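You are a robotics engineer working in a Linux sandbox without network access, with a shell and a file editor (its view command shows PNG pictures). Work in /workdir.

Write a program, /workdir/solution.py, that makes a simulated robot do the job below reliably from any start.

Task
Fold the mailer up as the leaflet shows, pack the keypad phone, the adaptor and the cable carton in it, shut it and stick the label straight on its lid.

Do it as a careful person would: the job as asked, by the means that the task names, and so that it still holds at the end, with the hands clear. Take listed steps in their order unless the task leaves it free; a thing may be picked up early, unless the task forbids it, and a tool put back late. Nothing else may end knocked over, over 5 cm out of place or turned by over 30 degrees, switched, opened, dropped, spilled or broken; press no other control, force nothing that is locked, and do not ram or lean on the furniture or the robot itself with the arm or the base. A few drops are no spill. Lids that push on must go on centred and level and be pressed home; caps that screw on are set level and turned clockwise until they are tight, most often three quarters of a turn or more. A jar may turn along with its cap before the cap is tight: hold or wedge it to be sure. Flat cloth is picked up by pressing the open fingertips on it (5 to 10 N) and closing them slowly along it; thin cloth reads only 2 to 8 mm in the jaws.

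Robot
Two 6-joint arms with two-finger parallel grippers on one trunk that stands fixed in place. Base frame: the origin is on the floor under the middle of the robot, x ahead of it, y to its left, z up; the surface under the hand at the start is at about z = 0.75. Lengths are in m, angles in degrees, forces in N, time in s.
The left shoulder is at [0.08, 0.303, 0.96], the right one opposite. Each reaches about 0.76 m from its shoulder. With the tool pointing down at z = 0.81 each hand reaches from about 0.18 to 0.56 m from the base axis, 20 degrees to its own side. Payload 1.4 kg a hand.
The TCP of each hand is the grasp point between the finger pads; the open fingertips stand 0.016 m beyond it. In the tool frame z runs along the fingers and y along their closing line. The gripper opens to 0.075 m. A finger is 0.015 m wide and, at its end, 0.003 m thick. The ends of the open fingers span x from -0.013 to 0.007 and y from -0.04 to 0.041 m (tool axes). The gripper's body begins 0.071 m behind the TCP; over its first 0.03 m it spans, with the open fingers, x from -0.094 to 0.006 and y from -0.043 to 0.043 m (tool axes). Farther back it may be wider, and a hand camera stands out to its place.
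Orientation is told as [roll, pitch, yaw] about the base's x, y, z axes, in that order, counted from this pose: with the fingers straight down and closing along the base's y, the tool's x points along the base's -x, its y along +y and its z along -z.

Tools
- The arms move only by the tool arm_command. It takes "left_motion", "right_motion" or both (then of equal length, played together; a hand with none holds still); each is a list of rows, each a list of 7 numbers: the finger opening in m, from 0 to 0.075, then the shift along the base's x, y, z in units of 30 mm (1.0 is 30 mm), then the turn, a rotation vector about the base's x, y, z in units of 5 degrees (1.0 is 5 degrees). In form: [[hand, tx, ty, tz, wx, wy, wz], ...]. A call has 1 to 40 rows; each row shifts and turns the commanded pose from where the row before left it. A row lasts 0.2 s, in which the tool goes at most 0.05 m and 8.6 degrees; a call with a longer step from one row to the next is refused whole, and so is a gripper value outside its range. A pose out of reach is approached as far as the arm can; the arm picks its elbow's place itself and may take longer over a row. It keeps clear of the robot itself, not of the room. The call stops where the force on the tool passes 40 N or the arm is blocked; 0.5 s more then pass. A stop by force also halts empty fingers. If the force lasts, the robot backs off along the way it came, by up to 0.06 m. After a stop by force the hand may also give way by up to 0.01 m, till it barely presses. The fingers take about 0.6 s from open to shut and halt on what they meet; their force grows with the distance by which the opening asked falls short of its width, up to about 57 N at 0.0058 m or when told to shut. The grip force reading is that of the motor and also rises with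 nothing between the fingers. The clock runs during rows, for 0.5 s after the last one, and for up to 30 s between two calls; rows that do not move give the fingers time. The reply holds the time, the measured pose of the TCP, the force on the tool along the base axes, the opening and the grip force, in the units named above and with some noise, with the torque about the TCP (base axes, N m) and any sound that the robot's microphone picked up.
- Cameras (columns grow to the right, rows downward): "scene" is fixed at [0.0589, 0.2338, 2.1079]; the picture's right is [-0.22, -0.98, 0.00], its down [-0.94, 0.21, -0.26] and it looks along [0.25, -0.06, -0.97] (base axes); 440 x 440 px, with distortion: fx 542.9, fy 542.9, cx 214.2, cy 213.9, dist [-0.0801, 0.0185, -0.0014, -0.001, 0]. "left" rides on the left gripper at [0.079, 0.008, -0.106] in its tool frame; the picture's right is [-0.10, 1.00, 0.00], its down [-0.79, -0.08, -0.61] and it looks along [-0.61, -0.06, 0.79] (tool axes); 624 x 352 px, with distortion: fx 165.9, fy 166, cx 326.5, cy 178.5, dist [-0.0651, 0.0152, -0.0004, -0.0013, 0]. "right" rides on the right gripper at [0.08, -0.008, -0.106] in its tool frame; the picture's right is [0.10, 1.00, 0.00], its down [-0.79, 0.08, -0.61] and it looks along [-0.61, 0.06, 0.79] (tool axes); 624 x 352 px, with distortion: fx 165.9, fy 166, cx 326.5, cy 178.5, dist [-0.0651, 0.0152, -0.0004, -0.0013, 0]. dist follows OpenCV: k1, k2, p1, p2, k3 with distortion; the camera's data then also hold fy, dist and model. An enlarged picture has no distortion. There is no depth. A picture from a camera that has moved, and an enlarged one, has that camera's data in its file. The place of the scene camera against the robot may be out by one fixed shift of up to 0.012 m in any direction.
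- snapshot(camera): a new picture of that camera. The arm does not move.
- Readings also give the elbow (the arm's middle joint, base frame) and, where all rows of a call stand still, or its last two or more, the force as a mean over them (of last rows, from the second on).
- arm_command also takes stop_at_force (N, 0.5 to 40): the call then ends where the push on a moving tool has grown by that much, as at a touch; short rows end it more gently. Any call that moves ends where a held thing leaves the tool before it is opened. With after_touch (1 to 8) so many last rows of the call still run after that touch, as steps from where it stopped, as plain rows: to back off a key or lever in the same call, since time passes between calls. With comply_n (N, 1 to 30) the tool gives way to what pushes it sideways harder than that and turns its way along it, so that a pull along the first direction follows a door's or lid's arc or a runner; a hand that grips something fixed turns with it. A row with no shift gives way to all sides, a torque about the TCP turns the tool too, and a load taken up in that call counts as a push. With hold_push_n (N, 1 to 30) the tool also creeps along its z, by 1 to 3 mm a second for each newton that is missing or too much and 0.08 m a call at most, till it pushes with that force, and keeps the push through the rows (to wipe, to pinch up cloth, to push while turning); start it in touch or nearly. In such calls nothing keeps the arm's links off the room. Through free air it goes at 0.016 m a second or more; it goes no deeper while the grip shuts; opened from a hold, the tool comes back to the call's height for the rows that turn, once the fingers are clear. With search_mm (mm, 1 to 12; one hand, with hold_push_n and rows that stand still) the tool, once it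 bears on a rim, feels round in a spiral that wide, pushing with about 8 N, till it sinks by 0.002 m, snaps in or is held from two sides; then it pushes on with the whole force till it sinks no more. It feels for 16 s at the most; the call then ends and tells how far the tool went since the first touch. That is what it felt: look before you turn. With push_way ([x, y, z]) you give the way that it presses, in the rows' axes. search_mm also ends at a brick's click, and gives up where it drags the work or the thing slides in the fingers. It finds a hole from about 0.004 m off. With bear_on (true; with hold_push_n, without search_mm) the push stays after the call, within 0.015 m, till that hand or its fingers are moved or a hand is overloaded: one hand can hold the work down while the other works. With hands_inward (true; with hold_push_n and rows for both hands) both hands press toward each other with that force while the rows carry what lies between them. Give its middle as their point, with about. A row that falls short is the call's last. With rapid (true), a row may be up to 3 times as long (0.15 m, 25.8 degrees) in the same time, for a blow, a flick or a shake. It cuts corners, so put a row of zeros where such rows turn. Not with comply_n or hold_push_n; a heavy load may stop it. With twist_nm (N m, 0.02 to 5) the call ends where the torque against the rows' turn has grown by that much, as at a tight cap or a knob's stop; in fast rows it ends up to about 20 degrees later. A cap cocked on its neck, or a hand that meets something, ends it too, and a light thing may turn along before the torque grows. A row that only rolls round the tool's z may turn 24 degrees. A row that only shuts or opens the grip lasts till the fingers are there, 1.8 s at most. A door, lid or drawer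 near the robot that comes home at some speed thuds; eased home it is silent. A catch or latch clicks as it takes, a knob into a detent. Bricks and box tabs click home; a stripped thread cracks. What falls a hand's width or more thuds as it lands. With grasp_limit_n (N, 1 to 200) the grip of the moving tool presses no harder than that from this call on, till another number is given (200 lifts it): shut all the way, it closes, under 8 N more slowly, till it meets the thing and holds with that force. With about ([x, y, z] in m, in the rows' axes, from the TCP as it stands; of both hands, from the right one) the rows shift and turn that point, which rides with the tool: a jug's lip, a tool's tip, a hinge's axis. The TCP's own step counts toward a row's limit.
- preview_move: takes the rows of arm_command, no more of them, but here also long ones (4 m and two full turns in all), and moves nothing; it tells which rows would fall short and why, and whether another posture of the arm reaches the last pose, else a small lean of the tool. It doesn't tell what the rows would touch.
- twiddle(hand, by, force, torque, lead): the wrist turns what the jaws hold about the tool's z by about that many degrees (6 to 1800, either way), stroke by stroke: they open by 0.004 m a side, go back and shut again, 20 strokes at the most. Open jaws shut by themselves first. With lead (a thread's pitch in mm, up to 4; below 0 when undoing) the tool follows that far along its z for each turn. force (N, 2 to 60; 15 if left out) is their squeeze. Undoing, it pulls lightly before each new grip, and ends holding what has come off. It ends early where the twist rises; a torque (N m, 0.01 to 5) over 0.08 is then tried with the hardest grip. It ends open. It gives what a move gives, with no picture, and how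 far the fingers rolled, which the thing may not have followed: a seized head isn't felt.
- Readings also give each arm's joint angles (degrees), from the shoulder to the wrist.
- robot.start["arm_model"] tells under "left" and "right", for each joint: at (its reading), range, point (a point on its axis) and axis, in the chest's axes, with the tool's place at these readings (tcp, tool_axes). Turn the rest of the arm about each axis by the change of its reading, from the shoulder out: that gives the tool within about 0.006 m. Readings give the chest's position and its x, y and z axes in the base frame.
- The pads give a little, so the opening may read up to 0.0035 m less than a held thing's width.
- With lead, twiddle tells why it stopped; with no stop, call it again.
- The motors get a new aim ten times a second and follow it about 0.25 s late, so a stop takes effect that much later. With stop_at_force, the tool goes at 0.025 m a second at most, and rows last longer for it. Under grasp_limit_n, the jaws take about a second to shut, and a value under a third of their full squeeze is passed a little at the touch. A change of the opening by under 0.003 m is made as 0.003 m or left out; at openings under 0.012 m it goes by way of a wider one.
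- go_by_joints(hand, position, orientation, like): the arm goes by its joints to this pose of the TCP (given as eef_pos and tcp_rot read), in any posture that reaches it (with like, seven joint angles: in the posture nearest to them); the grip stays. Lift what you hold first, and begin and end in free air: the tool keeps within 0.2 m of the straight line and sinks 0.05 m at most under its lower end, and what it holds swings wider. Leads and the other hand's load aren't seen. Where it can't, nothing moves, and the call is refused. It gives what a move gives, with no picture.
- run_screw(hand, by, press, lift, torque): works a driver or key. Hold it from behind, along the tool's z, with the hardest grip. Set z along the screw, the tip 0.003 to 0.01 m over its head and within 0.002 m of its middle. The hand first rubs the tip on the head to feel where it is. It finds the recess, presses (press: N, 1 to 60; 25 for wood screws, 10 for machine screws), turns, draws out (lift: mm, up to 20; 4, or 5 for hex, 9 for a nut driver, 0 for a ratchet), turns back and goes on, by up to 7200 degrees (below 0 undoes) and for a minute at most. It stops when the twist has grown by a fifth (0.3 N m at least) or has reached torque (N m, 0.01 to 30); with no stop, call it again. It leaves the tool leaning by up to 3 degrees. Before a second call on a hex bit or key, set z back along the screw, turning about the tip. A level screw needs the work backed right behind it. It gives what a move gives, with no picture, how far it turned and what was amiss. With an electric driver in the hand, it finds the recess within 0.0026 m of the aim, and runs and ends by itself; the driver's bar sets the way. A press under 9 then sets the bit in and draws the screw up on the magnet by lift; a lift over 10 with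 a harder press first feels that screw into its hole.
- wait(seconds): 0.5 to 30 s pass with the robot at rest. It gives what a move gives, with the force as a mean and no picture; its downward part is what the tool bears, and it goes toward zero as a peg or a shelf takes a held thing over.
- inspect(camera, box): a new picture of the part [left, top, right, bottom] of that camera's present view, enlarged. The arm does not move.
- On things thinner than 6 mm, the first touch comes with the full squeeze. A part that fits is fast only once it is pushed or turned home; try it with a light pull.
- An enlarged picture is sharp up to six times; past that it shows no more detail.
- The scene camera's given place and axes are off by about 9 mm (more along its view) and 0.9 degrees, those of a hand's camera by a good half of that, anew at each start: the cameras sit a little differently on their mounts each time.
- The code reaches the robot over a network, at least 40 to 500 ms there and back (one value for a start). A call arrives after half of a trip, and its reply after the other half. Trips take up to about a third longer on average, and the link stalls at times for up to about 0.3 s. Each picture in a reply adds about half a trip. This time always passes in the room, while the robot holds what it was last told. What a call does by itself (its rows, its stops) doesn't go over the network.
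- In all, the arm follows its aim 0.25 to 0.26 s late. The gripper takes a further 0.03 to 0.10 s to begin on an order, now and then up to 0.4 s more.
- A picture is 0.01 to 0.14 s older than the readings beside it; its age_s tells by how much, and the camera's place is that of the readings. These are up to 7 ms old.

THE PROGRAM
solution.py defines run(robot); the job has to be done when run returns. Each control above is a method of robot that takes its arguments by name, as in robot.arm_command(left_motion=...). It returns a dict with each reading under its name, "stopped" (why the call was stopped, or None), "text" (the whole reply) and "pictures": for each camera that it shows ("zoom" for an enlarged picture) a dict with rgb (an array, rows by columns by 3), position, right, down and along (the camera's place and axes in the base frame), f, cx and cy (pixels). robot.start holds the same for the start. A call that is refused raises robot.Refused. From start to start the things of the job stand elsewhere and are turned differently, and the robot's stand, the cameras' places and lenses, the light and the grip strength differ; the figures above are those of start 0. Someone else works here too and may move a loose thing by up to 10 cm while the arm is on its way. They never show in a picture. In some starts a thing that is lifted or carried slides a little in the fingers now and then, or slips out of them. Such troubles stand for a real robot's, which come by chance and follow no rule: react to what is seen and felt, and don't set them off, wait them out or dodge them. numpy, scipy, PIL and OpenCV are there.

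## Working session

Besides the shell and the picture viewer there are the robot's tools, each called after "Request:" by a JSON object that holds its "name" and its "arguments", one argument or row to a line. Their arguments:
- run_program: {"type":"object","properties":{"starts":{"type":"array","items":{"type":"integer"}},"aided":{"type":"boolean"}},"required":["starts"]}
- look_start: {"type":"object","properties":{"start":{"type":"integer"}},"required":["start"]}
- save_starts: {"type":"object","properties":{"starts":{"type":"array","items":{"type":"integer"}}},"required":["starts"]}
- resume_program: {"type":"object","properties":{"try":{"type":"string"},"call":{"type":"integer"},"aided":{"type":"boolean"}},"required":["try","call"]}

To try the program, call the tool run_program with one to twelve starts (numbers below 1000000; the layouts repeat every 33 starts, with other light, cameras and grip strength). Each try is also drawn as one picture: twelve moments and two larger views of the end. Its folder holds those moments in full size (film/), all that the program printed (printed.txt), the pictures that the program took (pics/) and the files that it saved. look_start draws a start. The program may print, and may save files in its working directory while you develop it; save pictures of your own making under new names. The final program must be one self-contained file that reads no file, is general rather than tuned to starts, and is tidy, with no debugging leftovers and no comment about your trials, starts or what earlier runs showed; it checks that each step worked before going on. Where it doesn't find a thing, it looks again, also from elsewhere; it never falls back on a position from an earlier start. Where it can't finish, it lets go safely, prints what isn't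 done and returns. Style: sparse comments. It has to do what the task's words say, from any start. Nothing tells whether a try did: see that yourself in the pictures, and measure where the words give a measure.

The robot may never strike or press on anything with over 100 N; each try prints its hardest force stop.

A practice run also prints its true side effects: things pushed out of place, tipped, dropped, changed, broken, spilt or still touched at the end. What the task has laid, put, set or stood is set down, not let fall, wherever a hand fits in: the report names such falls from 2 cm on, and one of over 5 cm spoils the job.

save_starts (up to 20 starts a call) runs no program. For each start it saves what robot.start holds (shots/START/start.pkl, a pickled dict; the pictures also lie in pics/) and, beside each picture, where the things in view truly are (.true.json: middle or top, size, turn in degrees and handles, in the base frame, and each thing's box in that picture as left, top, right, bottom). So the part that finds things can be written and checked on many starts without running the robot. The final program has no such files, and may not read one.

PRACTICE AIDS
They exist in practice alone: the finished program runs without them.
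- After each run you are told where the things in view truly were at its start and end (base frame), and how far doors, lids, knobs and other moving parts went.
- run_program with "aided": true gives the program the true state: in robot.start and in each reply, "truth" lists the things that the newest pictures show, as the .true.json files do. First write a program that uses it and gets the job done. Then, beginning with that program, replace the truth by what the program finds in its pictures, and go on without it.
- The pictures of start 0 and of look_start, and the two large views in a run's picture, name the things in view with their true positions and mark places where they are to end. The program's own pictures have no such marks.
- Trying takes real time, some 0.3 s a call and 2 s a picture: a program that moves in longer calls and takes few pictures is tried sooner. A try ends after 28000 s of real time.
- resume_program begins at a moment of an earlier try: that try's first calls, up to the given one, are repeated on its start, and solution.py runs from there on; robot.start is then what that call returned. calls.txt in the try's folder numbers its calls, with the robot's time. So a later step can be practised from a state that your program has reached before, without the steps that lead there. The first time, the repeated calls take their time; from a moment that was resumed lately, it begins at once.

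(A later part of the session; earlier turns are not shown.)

```bash
cd /workdir && cat dev.py && cat src/z_run.py
```

```text
# ---------------- development only ----------------
import base64, pickle, zlib, traceback
import time, builtins
np.set_printoptions(precision=3, suppress=True, linewidth=200)
_log = open('log.txt', 'w')


def print(*a, **k):
    builtins.print(*a, **k, file=_log, flush=True)


Top = Job
while Top.__subclasses__(): Top = Top.__subclasses__()[0]


def freeze(o):
    if isinstance(o, Job): return ('@', 'Job', freeze(vars(o)))
    if isinstance(o, Spy): return ('@spy',)
    if isinstance(o, dict): return {k: freeze(v) for k, v in o.items() if k not in ('pictures', 'truth', 'text')}
    if isinstance(o, list): return [freeze(v) for v in o]
    if type(o).__name__ in ('Rig', 'Arm', 'Pose', 'Frame', 'Eyes', 'View', 'Mailer', 'Job', 'Thing', 'Room', 'Map'):
        d = {k: v for k, v in vars(o).items() if not (type(o).__name__ == 'Eyes' and k == 'rig') and k not in ('log', 'hue')}
        if 'rgb' in d: d['rgb'] = None
        if type(o).__name__ == 'Map': d = {k: d[k] for k in ('x', 'y', 'cell')}
        return ('@', type(o).__name__, freeze(d))
    return o


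def thaw(o, spy):
    if isinstance(o, tuple) and len(o) and isinstance(o[0], str) and o[0] == '@spy': return spy
    if isinstance(o, tuple) and len(o) and isinstance(o[0], str) and o[0] == '@':
        x = object.__new__(Top if o[1] == "Job" else globals()[o[1]]); vars(x).update(thaw(o[2], spy))
        if o[1] == 'Pose' and 'push' in vars(x): x.load = np.r_[x.push, cross(TIP * x.R[:, 2], x.push)]
        return x
    if isinstance(o, dict): return {k: thaw(v, spy) for k, v in o.items()}
    if isinstance(o, list): return [thaw(v, spy) for v in o]
    return o


class Spy:
    def __init__(s, robot):
        s.r = robot; s.start = robot.start; s.Refused = robot.Refused; s.n = 0; s.parts = {}; s.seen = []; s.note(robot.start)
        s.job = None; s.fmax = 0

    def note(s, r):
        s.clock = r.get('clock') or getattr(s, 'clock', 0)
        for t in r.get('truth') or []: s.parts[t['name']] = t
        if r.get('truth'): s.seen = [t['name'] for t in r['truth']]

    def __getattr__(s, name):
        f = getattr(s.r, name)

        def call(**k):
            r = f(**k); s.n += 1; s.note(r)
            if r['stopped']: print('  [%d] STOP' % s.n, r['stopped'][:200], r.get('left_contact_force'), r.get('right_contact_force'))
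            for l in r['text'].split('\n'):
                if name == 'arm_command' and l.strip() and not l.startswith(('clock', 'left_', 'right_', 'chest', 'left joints', 'right joints', 'stops so far', 'stopped in')): print('  [%d] >>' % s.n, l[:220])
            return r
        return call


SPY = None
ONLY = []


def ckpt(name):
    pickle.dump((SPY.n, freeze(SPY.job), SPY.parts), open('ck_%s.pkl' % name, 'wb')); print('== ckpt', name, 'call', SPY.n)


def say(tag='', *hands):
    s, j = SPY, SPY.job
    f = j.mailer.frame; out = '%d %s' % (s.n, tag)
    for h in hands:
        a = j.rig.arm[h]
        out += ' %s%s F%s w%.0f' % (h[0].upper(), np.round(f.into(a.actual.point()) * 1000).astype(int), np.round(a.force @ f.R).astype(int), a.reading.w * 1000) + (' g%.0f' % j.rig.reply[h + '_grasp_force'] if j.rig.reply[h + '_grasp_force'] > 2 and a.reading.w > .001 else '')
    if 'mailer' in s.parts:
        m = s.parts['mailer']
        out += ' m%s %.0f' % (np.round(f.into(m['centre']) * 1000).astype(int), wrap(m['yaw'] + 90 - f.yaw)) + (' t%.0f' % m['tilt'] if m['tilt'] else '')
        out += ' ' + ' '.join('%s=%.0f' % (''.join(x[0] for x in n.split()[1:]) + ('g' if 'wing' in n else ''), s.parts[n]['now']) for n in sorted(s.seen) if 'now' in s.parts[n] and abs(s.parts[n]['now']) > 1.4 and (not ONLY or any(o in n for o in ONLY)))
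    print(out.replace('[ ', '[').replace('[ ', '[').replace('   ', ' ').replace('  ', ' '))


def zoom(c=(0, 0, 0.03), r=0.17):
    return SPY.job.eyes.overview(SPY.job.mailer.frame.out(c), r)


def begin(robot):
    global SPY
    SPY = Spy(robot)
    if STATE:
        SPY.n, frozen, parts = pickle.loads(zlib.decompress(base64.b64decode(STATE)))
        SPY.parts = parts | SPY.parts
        SPY.job = thaw(frozen, SPY); SPY.job.eyes.rig = SPY.job.rig; SPY.job.arm = SPY.job.rig.arm
        if not hasattr(SPY.job.eyes, 'tones'): SPY.job.eyes.tones = {c: View(p).tone() for c, p in robot.start['pictures'].items()}
    else:
        SPY.job = Top(SPY)
    return SPY.job


def cheat(gauge=(0.010, -0.002)):
    m = SPY.parts['mailer']; j = SPY.job
    j.mailer = Mailer(Frame(m['centre'][0] - gauge[0], m['centre'][1] - gauge[1], wrap(m['yaw'] + 90)), j.mailer.folds)


import sys
QUIET = [False]
_move = Rig.move


def _logged(self, *a, **k):
    ok = _move(self, *a, **k)
    f = sys._getframe(1)
    while f.f_code.co_name in ('nudge', '<lambda>', 'go'): f = f.f_back
    if not QUIET[0] and f.f_code.co_name not in ('park', 'calibrate'):
        say('%s+%d' % (f.f_code.co_name[:9], f.f_lineno - f.f_code.co_firstlineno), *[h for h in HANDS if h in k])
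    return ok


Rig.move = _logged


_track = Job.track


def _tracked(self, *a, **k):
    r = _track(self, *a, **k); f = self.frame
    print('   track', np.round(f.o[:2] * 1000), '%.1f' % f.yaw, {n: round(self.mailer.folds[n]) for n in a}, np.round(r, 2)); say('seen')
    return r


Job.track = _tracked


def watch(cls, name, show=None):
    f = getattr(cls, name)

    def g(self, *a, **k):
        r = f(self, *a, **k)
        print('   .%s' % name, *(show(self, r, *a) if show else [r])); return r
    setattr(cls, name, g)


def true_of(name, frame=None):
    t = SPY.parts.get(name)
    if not t: return '-'
    m = SPY.parts['mailer']; f = SPY.job.frame
    if frame == 'box':
        F = Frame(*m['centre'][:2], m['yaw'] + 90); return '%s %.0f t%.0f' % (np.round(F.into(t['centre']) * 1000).astype(int), wrap(t['yaw'] + 90 - F.yaw), t['tilt'])
    return '%s %.0f t%.0f' % (np.round(frame.into(t['centre']) * 1000).astype(int), wrap(t['yaw'] + 90 - frame.yaw, 180), t['tilt'])


def P3(f): return '(%.3f %.3f %.0f)' % tuple(f.place if isinstance(f, Frame) else f)


watch(Job, 'find_blank', lambda j, r: [P3(j.frame), true_of('mailer', j.frame)])
watch(Job, 'calibrate', lambda j, r, *a: [np.round(r, 1), P3(j.frame), true_of('mailer', j.frame)])
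watch(Job, 'measure', lambda j, r, *a: [{n: round(float(r[0].folds[n]), 1) for n in a}, '%.2f' % r[1], P3(r[0].frame), [SPY.parts.get('mailer %s' % n, {}).get('now') for n in ('back wall', 'lid')]])
watch(Thing, 'in_place')
watch(Rig, 'previews')
_match = match_shape
MEAS = []


def match_shape(view, mailer, names, span, turn):
    d = {k: v for k, v in vars(view).items() if k not in ('log', 'hue', 'rgb')}
    MEAS.append((SPY.n, cv2.imencode('.png', view.rgb[..., ::-1])[1], d, SPY.job.eyes.tones['scene'], mailer.frame.place, dict(mailer.folds), names, span, dict(SPY.parts)))
    pickle.dump(MEAS[-1], open('meas_%03d.pkl' % SPY.n, 'wb'))
    return _match(view, mailer, names, span, turn)


watch(Room, 'plan', lambda j, r, *a: ['%.1f' % r[0], *map(P3, r[1].values()), [t.name for t in r[3]], 'edge %.3f' % j.edge])
watch(Packer, 'spot', lambda j, r, t, *a: [t.name, r and P3(r), r and true_of(t.name, r)])
watch(Packer, 'pick', lambda j, r, t, *a: [r, t.name, a, 'w%.0f' % (1000 * j.arm['left'].reading.w)])
watch(Packer, 'set_down', lambda j, r, t, fr, *a: [r, t.name, P3(fr[-1]), true_of(t.name, fr[-1])])
watch(Packer, 'pack', lambda j, r, t: [t.name, true_of(t.name, 'box')])
watch(Folder, 'pry_front')
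watch(Labeller, 'find_label', lambda j, r: [P3(j.label), true_of('label', j.label)])
watch(Labeller, 'pinch_label', lambda j, r: [r, P3(j.label), true_of('label', j.label), j.squeeze('right'), j.arm['right'].reading.w])
watch(Labeller, 'peel_label', lambda j, r, z: [r, true_of('label', j.label), j.squeeze('right')])
watch(Labeller, 'lay_label', lambda j, r, z: [true_of('label', 'box')])
watch(Labeller, 'press_label', lambda j, r, *z: [true_of('label', 'box')])


def now(n): return SPY.parts.get('mailer ' + n, {}).get('now', np.nan)


FAILED = {
    'fold_ends': lambda: now('back wall') < 60 or now('front wall') < 25,
    'fold_left_ears': lambda: min(now('left back ear'), now('left front ear')) < 80,
    'fold_right_ears': lambda: min(now('right back ear'), now('right front ear')) < 80,
    'fold_left_side': lambda: now('left outer wall') < 85,
    'fold_right_side': lambda: now('right outer wall') < 85,
    'shut': lambda: now('lid') < 70,
}


def steps(robot, first=None, last=None):
    j = begin(robot); t0 = time.time(); names = [s.__name__ for s in j.steps()]; res = 'all steps'
    for step in j.steps()[names.index(first) if first else 0:names.index(last) + 1 if last else None]:
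        try: step()
        except Exception:
            print('#### FAIL', step.__name__, traceback.format_exc()[-700:]); res = 'exception in ' + step.__name__; break
        print('####', step.__name__, 'call', SPY.n, 't=%.0f' % SPY.clock, 'real %.0f' % (time.time() - t0)); say('####'); ckpt(step.__name__)
        if FAILED.get(step.__name__, bool)(): print('#### ABORT', step.__name__); res = 'bad after ' + step.__name__; break
    builtins.print(res)
    if res != 'all steps' and 'label' not in res and j.room and not last:
        try:
            j.stand_clear(); j.find_label(); z = j.pinch_label(); z and j.peel_label(z)
        except Exception: print('#### extra', traceback.format_exc()[-500:])
    return j


class Worker(Labeller):
    def learn_cameras(self, places, frame=None):
        """Calibrates on the flat blank; again, if the blank was moved meanwhile."""
        errors = [self.arm[h].errors for h in HANDS] + [self.eyes.scene_error]
        for _ in range(3):
            self.calibrate(frame or self.frame, places)
            fitted = self.frame
            self.find_blank()
            if fitted.near(self.frame, 0.006, 2):
                self.mailer.frame = fitted
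                return
            self.arm["left"].errors, self.arm["right"].errors, self.eyes.scene_error = errors
            self.find_blank()
        raise Trouble("the cameras could not be calibrated")

    def survey(self):
        self.park(*HANDS)
        self.find_blank()
        self.learn_cameras(ROUGH, Frame(*np.clip(self.frame.out(MIDDLE / 2)[:2], (0.38, -0.04), (0.43, 0.04)), 0))
        self.find_label()
        for thing in self.things:
            self.locate(thing)
        self.room = Room(self.eyes.look("scene"), self.mailer, self.things, self.label)

    def make_room(self):
        _, self.plan, way, in_way = self.room.plan(self.frame, self.things)
        needed = self.room.needed(self.plan, way)
        for thing in in_way:
            for _ in range(7):
                self.locate(thing)
                if self.shift(thing, needed):
                    break
            else:
                raise Trouble(f"the {thing.name} could not be moved aside")

    def place_blank(self):
        goal = self.plan["flat"]
        for attempt in range(14):
            self.find_blank()
            if (abs(wrap(self.frame.place - goal)) < vec(0.007, 0.012, 3) * (1 + attempt / 8)).all():
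                return self.learn_cameras(FINE)
            way = self.room.way(self.frame, goal, self.things)
            turns = abs(wrap(way[:, 2] - self.frame.yaw))
            for most in (58, 42, 27, 12):
                part = way[:max(2, np.argmax(turns > most))] if turns.max() > most else way
                if self.drag([Frame(*f) for f in part[:1:-3][::-1]] or [Frame(*part[-1])]):
                    break
        raise Trouble("the blank could not be slid into place")

    def go_to(self, hand, stage):
        self.carry(hand, Frame(*self.plan[stage]))

    def fold_ends(self):
        for attempt in range(8):
            lifted = self.pry_front()
            self.track()
            if (lifted or attempt % 2) and self.crack_back():
                break
        else:
            raise Trouble("the front wall could not be lifted")
        self.raise_back()
        self.park(*HANDS)
        self.track("front", "back", "lid")

    def fold_left_ears(self):
        self.take_front("right")
        self.go_to("right", "ears")
        self.track("back")
        self.fold_ear("left", "back", True)
        self.fold_ear("left", "front")
        self.park("left")
        self.track("back")
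        for _ in range(3):
            self.stand_back()
            self.track("back")
            if self.mailer.folds["back"] > 72:
                break
        else:
            raise Trouble("the back wall does not stand")
        self.stand_front("right", 87)
        self.clamp_ears("left")
        self.release("right")

    def fold_right_ears(self):
        self.fold_ear("right", "back")
        self.fold_ear("right", "front")
        self.take_ears("right")
        self.release("left")

    def fold_left_side(self):
        self.go_to("right", "left")
        self.raise_side("left")
        self.roll_side("left")
        self.release("right")
        self.park("right")

    def fold_right_side(self):
        self.go_to("left", "right")
        self.raise_side("right")
        self.roll_side("right")
        self.release("right")
        self.park("right")
        self.go_to("left", "pack")
        self.release("left")
        self.park("left")
        self.mailer.folds |= {"front": 89, "back": 88, "lid": 0}
        self.track()

    def pack_all(self):
        for thing in list(self.things):
            self.pack(thing)
        self.track()

    def fold_flaps(self):
        self.hold_front("left")
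        self.go_to("left", "shut")
        self.fold_tuck()
        self.fold_wing("right")
        self.park("right")
        self.release("left", 0.026)
        self.park("left")
        self.track()
        self.hold_front("right")
        self.fold_wing("left")
        self.park("left")
        self.release("right", 0.026)
        self.park("right")
        self.track("tuck")

    def shut(self):
        self.shut_lid()
        self.press_lid()
        self.park("left")
        self.mailer.folds |= {"back": 90, "lid": 90, "tuck": 90, "left wing": 90, "right wing": 90}
        self.track()

    def stick_label(self):
        self.find_label()
        z = self.pinch_label()
        if z is None or not self.peel_label(z):
            raise Trouble("the label could not be taken")
        held = Frame(*self.frame.out((-0.007, -0.005, 0))[:2], self.frame.yaw)
        self.lay_label(held)
        self.press_label(held, turned(held, 0, 0.007))

    def stand_clear(self):
        """Lets go of whatever the hands hold, without dropping it, and takes them away."""
        for hand, arm in self.arm.items():
            self.rig.relax(hand)
            if arm.actual.p[2] < BENCH + 0.2:
                arm.aim = arm.actual.opened(arm.aim.w)
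                self.release(hand, min(OPEN, arm.reading.w + 0.025))
            self.park(hand)

    def steps(self):
        return (self.survey, self.make_room, self.place_blank, self.fold_ends, self.fold_left_ears, self.fold_right_ears,
                self.fold_left_side, self.fold_right_side, self.pack_all, self.fold_flaps, self.shut, self.stick_label)


def run(robot):
    job = Worker(robot)
    try:
        for step in job.steps():
            step()
    except Trouble as trouble:
        print("Not done:", trouble)
```

```bash
cd /workdir && cat src/d_job.py src/e_fold.py
```

```text
PARK = {"left": (0.23, 0.55, 0.98), "right": (0.25, -0.48, 0.98)}


def lean(hand, pitch=0.0, roll=0.0, yaw=0.0, swing=0.0):
    """A tool turned by yaw towards the other hand, its top leant out to its own side and to the robot,
    and the whole then swung round from that side towards the robot."""
    return rz(SIDE[hand] * swing) @ ry(-pitch) @ rx(-SIDE[hand] * roll) @ rz(-SIDE[hand] * yaw)


class Job:
    def __init__(self, robot):
        self.rig = Rig(robot)
        self.arm = self.rig.arm
        self.eyes = Eyes(self.rig)
        self.mailer = Mailer(Frame(0.4, 0, 0))
        self.things = things_to_pack()
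        self.label = self.room = self.plan = None

    @property
    def frame(self):
        return self.mailer.frame

    def pose(self, *arguments, **named):
        return self.mailer.frame.pose(*arguments, **named)

    def park(self, *hands):
        spots = {h: Pose(vec(*PARK[h]), rz(SIDE[h] * 30) @ DOWN, OPEN) for h in hands}
        self.rig.move(0.04, 7.5, **spots)

    def find_blank(self):
        for centre, radius in ((0.45, 0.45), (0.5, 0.36), (0.45, 0.55)):
            view = self.eyes.overview(vec(centre, 0, BENCH), radius)
            score, mailer = search_blank(view)
            x, _, share = fit_outline(lambda x: ([view], mailer.varied(x)), vec(0.02, 0.02, 0.1), (6, 4, 3))
            if score > 0.6 and share > 0.3:
                self.mailer = mailer.varied(x)
                return
        raise Trouble("the flat mailer is not to be seen")

    def measure(self, *names, span=0.03):
        """The mailer with its place and these folds measured anew, and the share of its outline that fits."""
        view = self.eyes.overview(self.frame.out((0.02, 0, 0.03)), 0.24 + span)
        rough = match_shape(view, self.mailer, names, span, 400 * span)
        x, _, share = fit_outline(lambda x: ([view], rough.varied(x, names)), vec(0.02, 0.02, 0.1, *[0.2] * len(names)), (8, 5, 3, 3))
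        return rough.varied(x, names), share

    def track(self, *names):
        """Follows the mailer, looking farther afield if need be; says whether it was seen."""
        for span in (0.03, 0.12):
            mailer, share = self.measure(*names, span=span)
            if share > 0.42:
                self.mailer = mailer
                return True
        return False

    def calibrate(self, frame, places):
        shots, tips = [self.eyes.take("scene", self.eyes.scene_box(self.frame.out((0.07, 0, 0)), 0.29))], []
        for hand in HANDS:
            close = []
            for u, v, z, *turn in places:
                self.rig.move(0.04, 7.5, **{hand: frame.pose((u, SIDE[hand] * v, z), lean(hand, *turn), OPEN)})
                shots.append(self.eyes.take(hand))
                if turn[0] > 20:
                    close.append(self.eyes.take(hand, (256, 110, 396, 210)))
            px = self.eyes.finger_tips(close) if close else None
            if px is not None:
                tips.append((close[0], px))
            self.rig.nudge(hand, (0, 0, 0.06), 0.04)
            self.park(hand)
        self.mailer, misfit = self.eyes.calibrate(shots, tips, self.mailer)
        return misfit

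    def touch(self, p, turn, force=(0, 0, 0)):
        """The pose of the shut fingers whose lowest corner is at the height of p."""
        R = turn @ DOWN
        return self.pose(vec(*p) + (0, 0, 0.0055 * abs(R[2, 0]) + 0.003 * abs(R[2, 1])), turn, 0, push=force)

    def drag_spots(self, hand, frames):
        """The places on the blank that this hand can follow through the frames, each with its track and pose."""
        for spot in DRAG_SPOTS:
            track = np.array([f.out(spot) for f in frames])
            if (SIDE[hand] * track[:, 1]).min() < -0.07 or track[:, 0].min() < max(0.29, self.room.edge + 0.02):
                continue
            for pitch in (5, 16, 27):
                first = self.touch(spot, rz(-self.frame.yaw) @ lean(hand, pitch, 22, 45))
                poses = [first.shifted(p - track[0]) for p in track]
                if (self.arm[hand].reaches(*(p.shifted(0.03 * first.R[:, 2] + 0.03 * UP) for p in poses))
                        and min(self.room.clearance(hand_cloud(0) @ p.R.T + p.p) for p in poses) > 0.008):
                    yield track, poses, pitch
                    break

    def drag(self, frames):
        """Presses two fingertips, far apart, on the flat blank and slides it through the frames."""
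        frames = [self.frame] + frames
        pairs = [(np.linalg.norm(a[0][0] - b[0][0]) - 0.002 * (a[2] + b[2]), a[1], b[1])
                 for a, b in itertools.product(*(list(self.drag_spots(h, frames)) for h in HANDS))
                 if (a[0] - b[0])[:, 1].min() > 0.11]
        if not pairs:
            return False
        paths, ways = {}, dict(zip(HANDS, max(pairs, key=lambda pair: pair[0])[1:]))
        for hand, way in ways.items():
            paths[hand] = [way[0].shifted(0.01 * UP), way[0], way[0].pushing(-6 * UP)]
            for a, b in zip(way, way[1:]):
                push = 3.2 * (b.p - a.p) / max(0.004, np.linalg.norm(b.p - a.p)) - 6 * UP
                paths[hand] += [a.pushing(push), b.pushing(push)]
        self.rig.move(0.04, 7.5, **{h: way[0].shifted(0.08 * UP) for h, way in ways.items()})
        moved = self.rig.move(0.012, **paths)
        for _ in range(2):
            if moved and max(np.linalg.norm(self.arm[h].lag[:2]) for h in HANDS) > 0.004:
                for hand in HANDS:
                    self.arm[hand].lean_in(2, (1, 1, 0))
                moved = self.rig.move(0.012, **{h: self.arm[h].aim for h in HANDS})
        for hand in HANDS:
            self.rig.relax(hand)
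        ends = {h: ways[h][-1].shifted((self.arm[h].actual.p - ways[h][-1].p) * (1, 1, 0)) for h in HANDS}
        self.rig.move(0.015, **{h: [end.pushing(-6 * UP), end, end.shifted(0.015 * UP)] for h, end in ends.items()})
        self.rig.move(0.04, **{h: end.shifted(0.1 * UP) for h, end in ends.items()})
        self.park(*HANDS)
        return True


DRAG_SPOTS = [(u, s * v, Mailer.CARD) for u, v in ((0, 0.2), (0, 0.13), (0, 0.06), (-0.085, 0.115), (-0.09, 0.05), (0.085, 0.115),
                                                   (0.09, 0.04), (0.18, 0.11), (0.17, 0.04), (0.245, 0.04)) for s in (1, -1)]
ROUGH = ((-0.02, 0.06, 0.12, 10, 10, 30), (0.0, 0.12, 0.12, 0, 25, 90))
FINE = ((0.0, 0.22, 0.09, 0, 10, 90), (0.08, 0.15, 0.09, 25, 30, 70), (-0.02, 0.12, 0.09, 0, 40, 90),
        (-0.11, 0.02, 0.07, 5, 10, 80), (-0.04, -0.03, 0.09, 30, 20, 40), (-0.07, 0.15, 0.06, -5, -10, 0),
        (0.0, 0.08, 0.08, 30, 0, -20), (-0.02, 0.02, 0.04, 15, 0, 0))


FRONT_CREASE, BACK_CREASE = vec(-0.054, 0, 0.0015), vec(0.054, 0, 0.0015)


class Folder(Job):
    def finger(self, p, turn, w=0.0, side=(1, 0, 0), push=(0, 0, 0)):
        """The pose that puts the end of the pad on that side at p."""
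        y = np.sign((turn @ DOWN)[:, 1] @ vec(*side)) * w / 2
        return self.pose(p, turn, w, (0, y, TIP), push)

    def hold(self, hand, u, v, turn, force=20, over=0.07):
        on, arm = self.touch((u, v, Mailer.CARD), turn), self.arm[hand]
        self.rig.move(0.04, 7.5, **{hand: on.shifted(over * UP)})
        self.rig.move(0.015, **{hand: [on.shifted(0.006 * UP), on, on.pushing(-0.6 * force * UP)]})
        self.rig.move(0.015, **{hand: on.shifted(-arm.lag * UP).pushing(-force * UP)})

    def let_go(self, hand, way=0.09 * UP):
        aim = self.arm[hand].aim
        free = Pose(aim.p, aim.R, aim.w)
        self.rig.relax(hand)
        self.rig.move(0.025, **{hand: [free, free.shifted(0.1 * way), free.shifted(way)]})

    def squeeze(self, hand):
        return self.rig.reply[hand + "_grasp_force"]

    def pinches(self, hand):
        return 0.001 < self.arm[hand].reading.w < 0.006

    def pry_front(self, u=-0.043):
        """With one finger on the floor and one at the edge, cracks the front crease; says whether the edge came along."""
        def span(angle=0, w=OPEN, far=0, near=0, z=0):
            gap = min(OPEN, w + 0.003)
            pose = self.finger((u, 0.06, Mailer.CARD + z), lean("left", 2.5 - angle, 0, 90), gap, push=(far / 8, 0, -far))
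            return pose.pushing(-near * UP, (0, -gap / 2, TIP)).opened(w)

        move, held = self.rig.move, False
        move(0.04, 7.5, left=span(z=0.04))
        self.rig.follow("left", [span(z=0.008)], 0.015, 0)
        move(0.01, left=[span(far=3, near=2), span(far=15, near=4)])
        for w in OPEN - 0.0032 * np.arange(1, 5):
            move(1, rest=1, left=span(0, w, 17, 4))
            if self.squeeze("left") > 7:
                break
        for angles in ((8, 16, 22), (28, 34)):
            move(1, 8.4, left=[span(angle, w, 19, -4) for angle in angles])
            if self.squeeze("left") < 1.5:
                break
            held = True
        self.rig.relax("left")
        move(0.01, left=[span(angles[-1], w), span(angles[-1], w, z=0.006), span(25, z=0.02), span(10, z=0.07)])
        return held

    def on_front(self, hand, angle, w=0.0, reach=0.036, floor=0, v=0.055, roll=18):
        """Fingers astride the front wall, which stands at this angle on a floor raised about the back crease.

        A wide opening is taken up by the far finger, which keeps the hand off the robot's deck.
        """
        flat = self.pose(FRONT_CREASE + (-reach, SIDE[hand] * v, max(0.0, w / 2 - 0.015)), lean(hand, 90, roll, 90), w)
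        return self.frame.swung(self.frame.swung(flat, FRONT_CREASE, ry(angle)), BACK_CREASE, ry(floor))

    def under_front(self, u, z):
        return self.finger((u, -0.055, z), lean("right", 34, 18, 90, 8), 0.07, (-1, 0, 0))

    def crack_back(self):
        move, follow = self.rig.move, self.rig.follow
        move(0.04, 7.5, right=self.under_front(-0.128, 0.05))
        self.hold("left", 0.088, 0.07, lean("left", -3, 42, 90))
        follow("right", [self.under_front(-0.128, 0.012)], most=0)
        move(0.005, right=[self.under_front(-0.126, 0.0065), self.under_front(-0.105, 0.0065)])
        follow("right", [self.on_front("right", 48, 0.06, 0.047), self.on_front("right", 54, 0.028)], 0.006, 2)
        move(0.008, rest=3, right=self.on_front("right", 54))
        self.rig.relax("right")
        if not self.pinches("right"):
            self.release("right")
            self.let_go("left")
            self.park("right")
            return False
        follow("right", [self.on_front("right", 54 - 0.68 * f, floor=f) for f in (12, 25, 40, 55, 70)], within=0.004)
        self.rig.relax("right")
        move(0.012, right=[self.on_front("right", 54 - 0.68 * f, floor=f) for f in (55, 40, 25)])
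        self.let_go("left", vec(0, 0.06, 0.09))
        move(0.01, right=[self.on_front("right", 47, floor=12)] + [self.on_front("right", a) for a in (54, 70, 88, 108)])
        move(0.01, right=[self.on_front("right", a) for a in (85, 68, 54)])
        return True

    def on_lid(self, angle, w=0.03, v=0.072, behind=0.0015, reach=0.122):
        """Fingers astride the left wing, or shut, with the end of the lower one behind the lid."""
        along, back = vec(cos(angle), 0, sin(angle)), vec(sin(angle), 0, -cos(angle))
        roll = np.interp(angle, (25, 50, 100, 150), (60, 72, 72, 45))
        axis = lean("left", 0, roll, 0, np.interp(angle, (40, 80), (10 + 150 * max(0, self.frame.o[1]), 6)))[:, 2]
        y = unit(cross(axis, ry(max(0, angle - 90)) @ along if w else ry(min(0, angle - 75)) @ back))
        turn = np.column_stack([cross(y, axis), y, axis])
        p = BACK_CREASE + (0, v, 0) + reach * along + behind * back
        return self.finger(p, turn, w, back) if w else self.pose(p, turn, 0, (0.006, 0, TIP))

    def raise_back(self):
        move, follow = self.rig.move, self.rig.follow
        outside = self.on_lid(21, 0.05, 0.148, 0.012)
        move(0.04, 7.5, left=outside.shifted(0.07 * UP))
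        move(0.012, left=[outside, self.on_lid(21, 0.05, 0.115, 0.024), self.on_lid(28, 0.045, 0.09, 0.025)])
        move(0.008, right=[self.on_front("right", 54, 0.03), self.on_front("right", 57, 0.07, 0.045)])
        away = self.on_front("right", 57, 0.07, 0.074)
        move(0.03, right=[away, away.shifted(0.06 * UP)])
        self.hold("right", -0.03, -0.06, lean("right", 24, 33, 90), 14, 0.11)
        move(0.012, left=self.on_lid(32, 0.045, 0.075, 0.015))
        follow("left", [self.on_lid(a, 0.045) for a in (46, 62, 78, 95, 112)], 0.015, within=0.008)
        self.rig.relax("left")
        move(0.02, left=[self.on_lid(a, 0.045) for a in (95, 78, 62, 48)] + [self.on_lid(46, 0.045, 0.15, 0.008)])
        move(0.04, 7.5, left=self.on_lid(44, 0, 0.155, 0.008))
        self.let_go("right", 0.11 * UP)
        self.hold("right", 0, -0.175, lean("right", 5, 20, 0), 19, 0.11)
        move(0.015, left=[self.on_lid(44, 0, 0.1, 0.022), self.on_lid(60, 0, 0.072, 0.012)])
        sweep = ((78, 0.072, 0.122, 0), (96, 0.06, 0.122, 0), (114, 0.045, 0.122, 1), (130, 0.03, 0.115, 2), (142, 0.03, 0.098, 4),
                 (150, 0.03, 0.088, 7), (153, 0.03, 0.084, 13))
        follow("left", [self.on_lid(a, 0, v, reach=r).pushing(-f * UP) for a, v, r, f in sweep], 0.015, 4, 0.03)
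        self.rig.relax("left")
        move(0.02, left=[self.on_lid(a, 0, v, reach=r) for a, v, r in ((148, 0.03, 0.085), (135, 0.04, 0.09), (120, 0.05, 0.1), (100, 0.06, 0.11), (80, 0.07, 0.12))])
        self.let_go("left", self.frame.R @ vec(0, 0.09, 0.02))
        self.let_go("right", 0.12 * UP)
        self.mailer.folds |= {"front": 50, "back": 82}

    def grip(self, hand, angle, w=0.0, reach=0.034):
        return self.on_front(hand, angle, w, reach, v=0.04, roll=32)

    def take_front(self, hand):
        """Pinches the front wall and stands it up, pressing the mailer on the bench."""
        angle, move = self.mailer.folds["front"], self.rig.move
        above = self.grip(hand, angle, OPEN, 0.072)
        move(0.04, 7.5, **{hand: above.shifted(0.05 * UP)})
        self.rig.follow(hand, [above], 0.02, 0)
        move(0.01, **{hand: [self.grip(hand, angle, 0.06, 0.046), self.grip(hand, angle + 4, 0.03)]})
        move(0.008, rest=3, **{hand: self.grip(hand, angle + 6)})
        self.stand_front(hand, 84)

    def stand_front(self, hand, angle, force=12):
        self.rig.move(0.01, **{hand: self.grip(hand, angle).pushing(-force * UP)})
        self.mailer.folds["front"] = angle

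    def on_panel(self, name, folds, flat, turn, push=0.0):
        """The shut fingers at a point given on the flat blank, carried along with this panel by these folds."""
        R, t = Mailer(self.frame, self.mailer.folds | folds).placements()[name]
        return self.pose(self.frame.into(R @ vec(*flat) + t), turn, 0).pushing(push * R[:, 2])

    def fold_ear(self, hand, wall, loose=False):
        name, s = f"{hand} {wall} ear", 1 if wall == "back" else -1

        def at(fold, out=None, behind=0.004, push=0.0):
            out = out or np.interp(fold, (10, 50, 100, 140), (0.041, 0.035, 0.035, 0.04))
            turn = lean(hand, np.interp(fold, (45, 110), (46, 33)), 22, 90) if wall == "back" else lean(hand, 12, 25, -55)
            give = np.interp(fold, (95, 170), (0, 20 * loose))
            return self.on_panel(name, {name: fold, wall: self.mailer.folds[wall] - give}, (s * 0.088, SIDE[hand] * (0.0922 + out), -behind), turn, push)

        first = at(-5, 0.07, 0.018)
        self.rig.move(0.04, 7.5, **{hand: first.shifted(self.frame.R @ vec(-0.02, SIDE[hand] * 0.03, 0.09))})
        self.rig.move(0.015, **{hand: [first, at(-5, 0.043, 0.017)]})
        self.rig.follow(hand, [at(a, push=1.2) for a in (25, 50, 75, 100, 125, 148, 172 if wall == "back" else 166)], most=1.8, within=0.008)
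        self.rig.relax(hand)
        self.rig.move(0.015, **{hand: [at(a) for a in (145, 120, 95, 70)] + [at(65, 0.07, 0.01)]})
        self.rig.move(0.04, **{hand: self.arm[hand].aim.shifted(self.frame.R @ vec(-0.01, SIDE[hand] * 0.02, 0.08))})
        self.mailer.folds[name] = 86

    def stand_back(self, hand="left"):
        move, rest = self.rig.move, self.mailer.folds["back"] - 6
        outside = self.on_lid(rest, 0, 0.16, 0.01)
        move(0.04, 7.5, left=outside.shifted(0.04 * UP))
        move(0.02, left=[outside, self.on_lid(rest, 0, 0.09, 0.02)] + [self.on_lid(a, 0, 0.072) for a in (rest + 12, 85, 96)])
        move(0.02, left=[self.on_lid(78, 0, 0.072, 0.01), self.on_lid(76, 0, 0.165, 0.01)])
        self.mailer.folds["back"] = 82

    def on_side(self, hand, outer, over=0, w=0.0, roll=0, reach=0.04, behind=0.004):
        """The leading fingertip on the inner wall, which is rolled so far over the outer wall."""
        folds = {f"{hand} outer": outer, f"{hand} top": over / 2, f"{hand} inner": over / 2}
        R, t = Mailer(self.frame, folds).placements()[f"{hand} inner"]
        p = self.frame.into(R @ vec(0, SIDE[hand] * (0.1656 + reach), -behind) + t)
        return self.finger(p, lean(hand, 32, roll), w, (0, -SIDE[hand], 0))

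    def raise_side(self, hand):
        move, holder, s = self.rig.move, OTHER[hand], SIDE[hand]
        aim = self.arm[holder].aim
        level = Pose(aim.p, aim.R, aim.w)
        tipped = self.frame.swung(level, (0, -s * 0.11, 0), rx(s * 10))
        outside = self.on_side(hand, 14, roll=45, reach=0.085)
        move(0.04, 7.5, **{hand: outside.shifted(0.07 * UP)})
        move(0.01, **{holder: [level, tipped]})
        move(0.015, **{hand: [outside, self.on_side(hand, 16, roll=48, reach=0.048), self.on_side(hand, 26, roll=55, reach=0.044)]})
        move(0.01, **{holder: [level, level.pushing(-12 * UP)]})
        self.rig.follow(hand, [self.on_side(hand, a, roll=r) for a, r in ((42, 55), (58, 50), (74, 40), (90, 25))], within=0.005)

    def on_wall(self, hand, w=0.0, z=0.015, v=0.0923, push=(0, 0, 0)):
        return self.pose((0.004, SIDE[hand] * v, z), lean(hand, 32), w, push=vec(*push) * (1, SIDE[hand], 1))

    def roll_side(self, hand):
        move = self.rig.move
        path = [self.on_side(hand, 92, a, w, roll) for a, w, roll in
                ((22, 0, 15), (45, 0.02, 8), (68, 0.045, 4), (90, 0.058, 0), (112, 0.058, 0), (135, 0.058, 0))]
        self.rig.follow(hand, path, most=8, within=0.005)
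        move(0.008, **{hand: [self.on_wall(hand, 0.058, 0.03, 0.088, (0, 2, -1)), self.on_wall(hand, 0.056, 0.018, push=(0, 2, -1))]})
        self.rig.relax(hand)
        self.rig.clicks = 0
        for attempt in range(4):
            if attempt:
                move(0.01, rest=1, **{hand: [self.on_wall(hand, z=0.016), self.on_wall(hand, 0.04, 0.018)]})
            move(1, rest=3, **{hand: self.on_wall(hand, z=0.018, push=-3 * UP)})
            move(1, rest=4, options={"grasp_limit_n": 8}, **{hand: self.on_wall(hand, z=0.018, push=-6 * UP)})
            move(0.005, rest=4, **{hand: self.on_wall(hand, z=0.014, push=-17 * UP)})
            move(0.005, rest=2, options={"grasp_limit_n": 200}, **{hand: self.on_wall(hand, z=0.012, push=-12 * UP)})
            move(rest=1, **{hand: self.arm[hand].aim})
            if self.rig.clicks:
                break
        else:
            raise Trouble(f"the tabs of the {hand} wall did not click home")
        self.mailer.folds |= {f"{hand} outer": 90, f"{hand} top": 81, f"{hand} inner": 99, f"{hand} front ear": 90, f"{hand} back ear": 90}

    def carry(self, hand, frame):
        """Moves the mailer, held by this hand, to another place."""
        aim, old = self.arm[hand].aim, self.frame
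        if old.near(frame, 0.008, 3):
            return
        here = Pose(aim.p, aim.R, aim.w)
        there = Pose(frame.out(old.into(aim.p)), frame.R @ old.R.T @ aim.R, aim.w)
        self.rig.move(0.015, **{hand: [here, here.shifted(0.008 * UP), there.shifted(0.008 * UP)]})
        self.rig.follow(hand, [there.shifted(0.006 * UP)], most=1)
        self.rig.relax(hand)
        self.rig.move(0.015, **{hand: [there, there.pushing(-12 * UP)]})
        self.mailer.frame = frame
        self.track()

    def on_ears(self, hand, u=0.006, z=0.012, w=0.0, push=(0, 0, 0)):
        return self.pose((u, SIDE[hand] * 0.0922, z), lean(hand, 32), w, push=push)

    def clamp_ears(self, hand):
        """Takes both ears of one side in one light pinch, slides it down till the walls stand, and grips."""
        move = self.rig.move
        move(0.04, 7.5, **{hand: self.on_ears(hand, -0.02, 0.1, 0.036)})
        self.rig.follow(hand, [self.on_ears(hand, 0.0, 0.072, 0.036)], 0.02, 0)
        move(0.012, **{hand: self.on_ears(hand, 0.014, 0.022, 0.036)})
        move(1, rest=6, options={"grasp_limit_n": 6}, **{hand: self.on_ears(hand, 0.014, 0.022)})
        slide = 0.0
        for _ in range(7):
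            seen = self.mailer.folds["back"] = self.measure("back")[0].folds["back"]
            if seen > 86.3 or slide > 13:
                break
            slide += np.clip(0.8 * (87.5 - seen), 1, 4)
            move(0.0015, **{hand: self.on_ears(hand, 0.014 - 0.001 * slide, 0.022 - 0.0013 * slide, push=(-1, 0, -2))})
        move(0.003, rest=3, options={"grasp_limit_n": 200}, **{hand: self.arm[hand].aim})
        move(0.003, **{hand: self.on_ears(hand, 0.014 - 0.001 * slide, 0.022 - 0.0013 * slide, push=-12 * UP)})
        self.mailer.folds |= {"front": 86, "back": 86}

    def take_ears(self, hand):
        move = self.rig.move
        move(0.04, 7.5, **{hand: self.on_ears(hand, -0.02, 0.1, 0.036)})
        self.rig.follow(hand, [self.on_ears(hand, 0.0, 0.072, 0.036)], 0.02, 0)
        move(0.012, **{hand: self.on_ears(hand, w=0.036)})
        move(0.01, rest=3, **{hand: self.on_ears(hand)})
        move(0.01, **{hand: self.on_ears(hand, push=-12 * UP)})

    def release(self, hand, w=0.03):
        aim = self.arm[hand].aim
        self.rig.move(0.01, **{hand: Pose(aim.p, aim.R, aim.w)})
        self.rig.move(0.01, rest=1, **{hand: Pose(aim.p, aim.R, w)})
        self.let_go(hand, -0.09 * aim.R[:, 2] + 0.02 * UP)
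```

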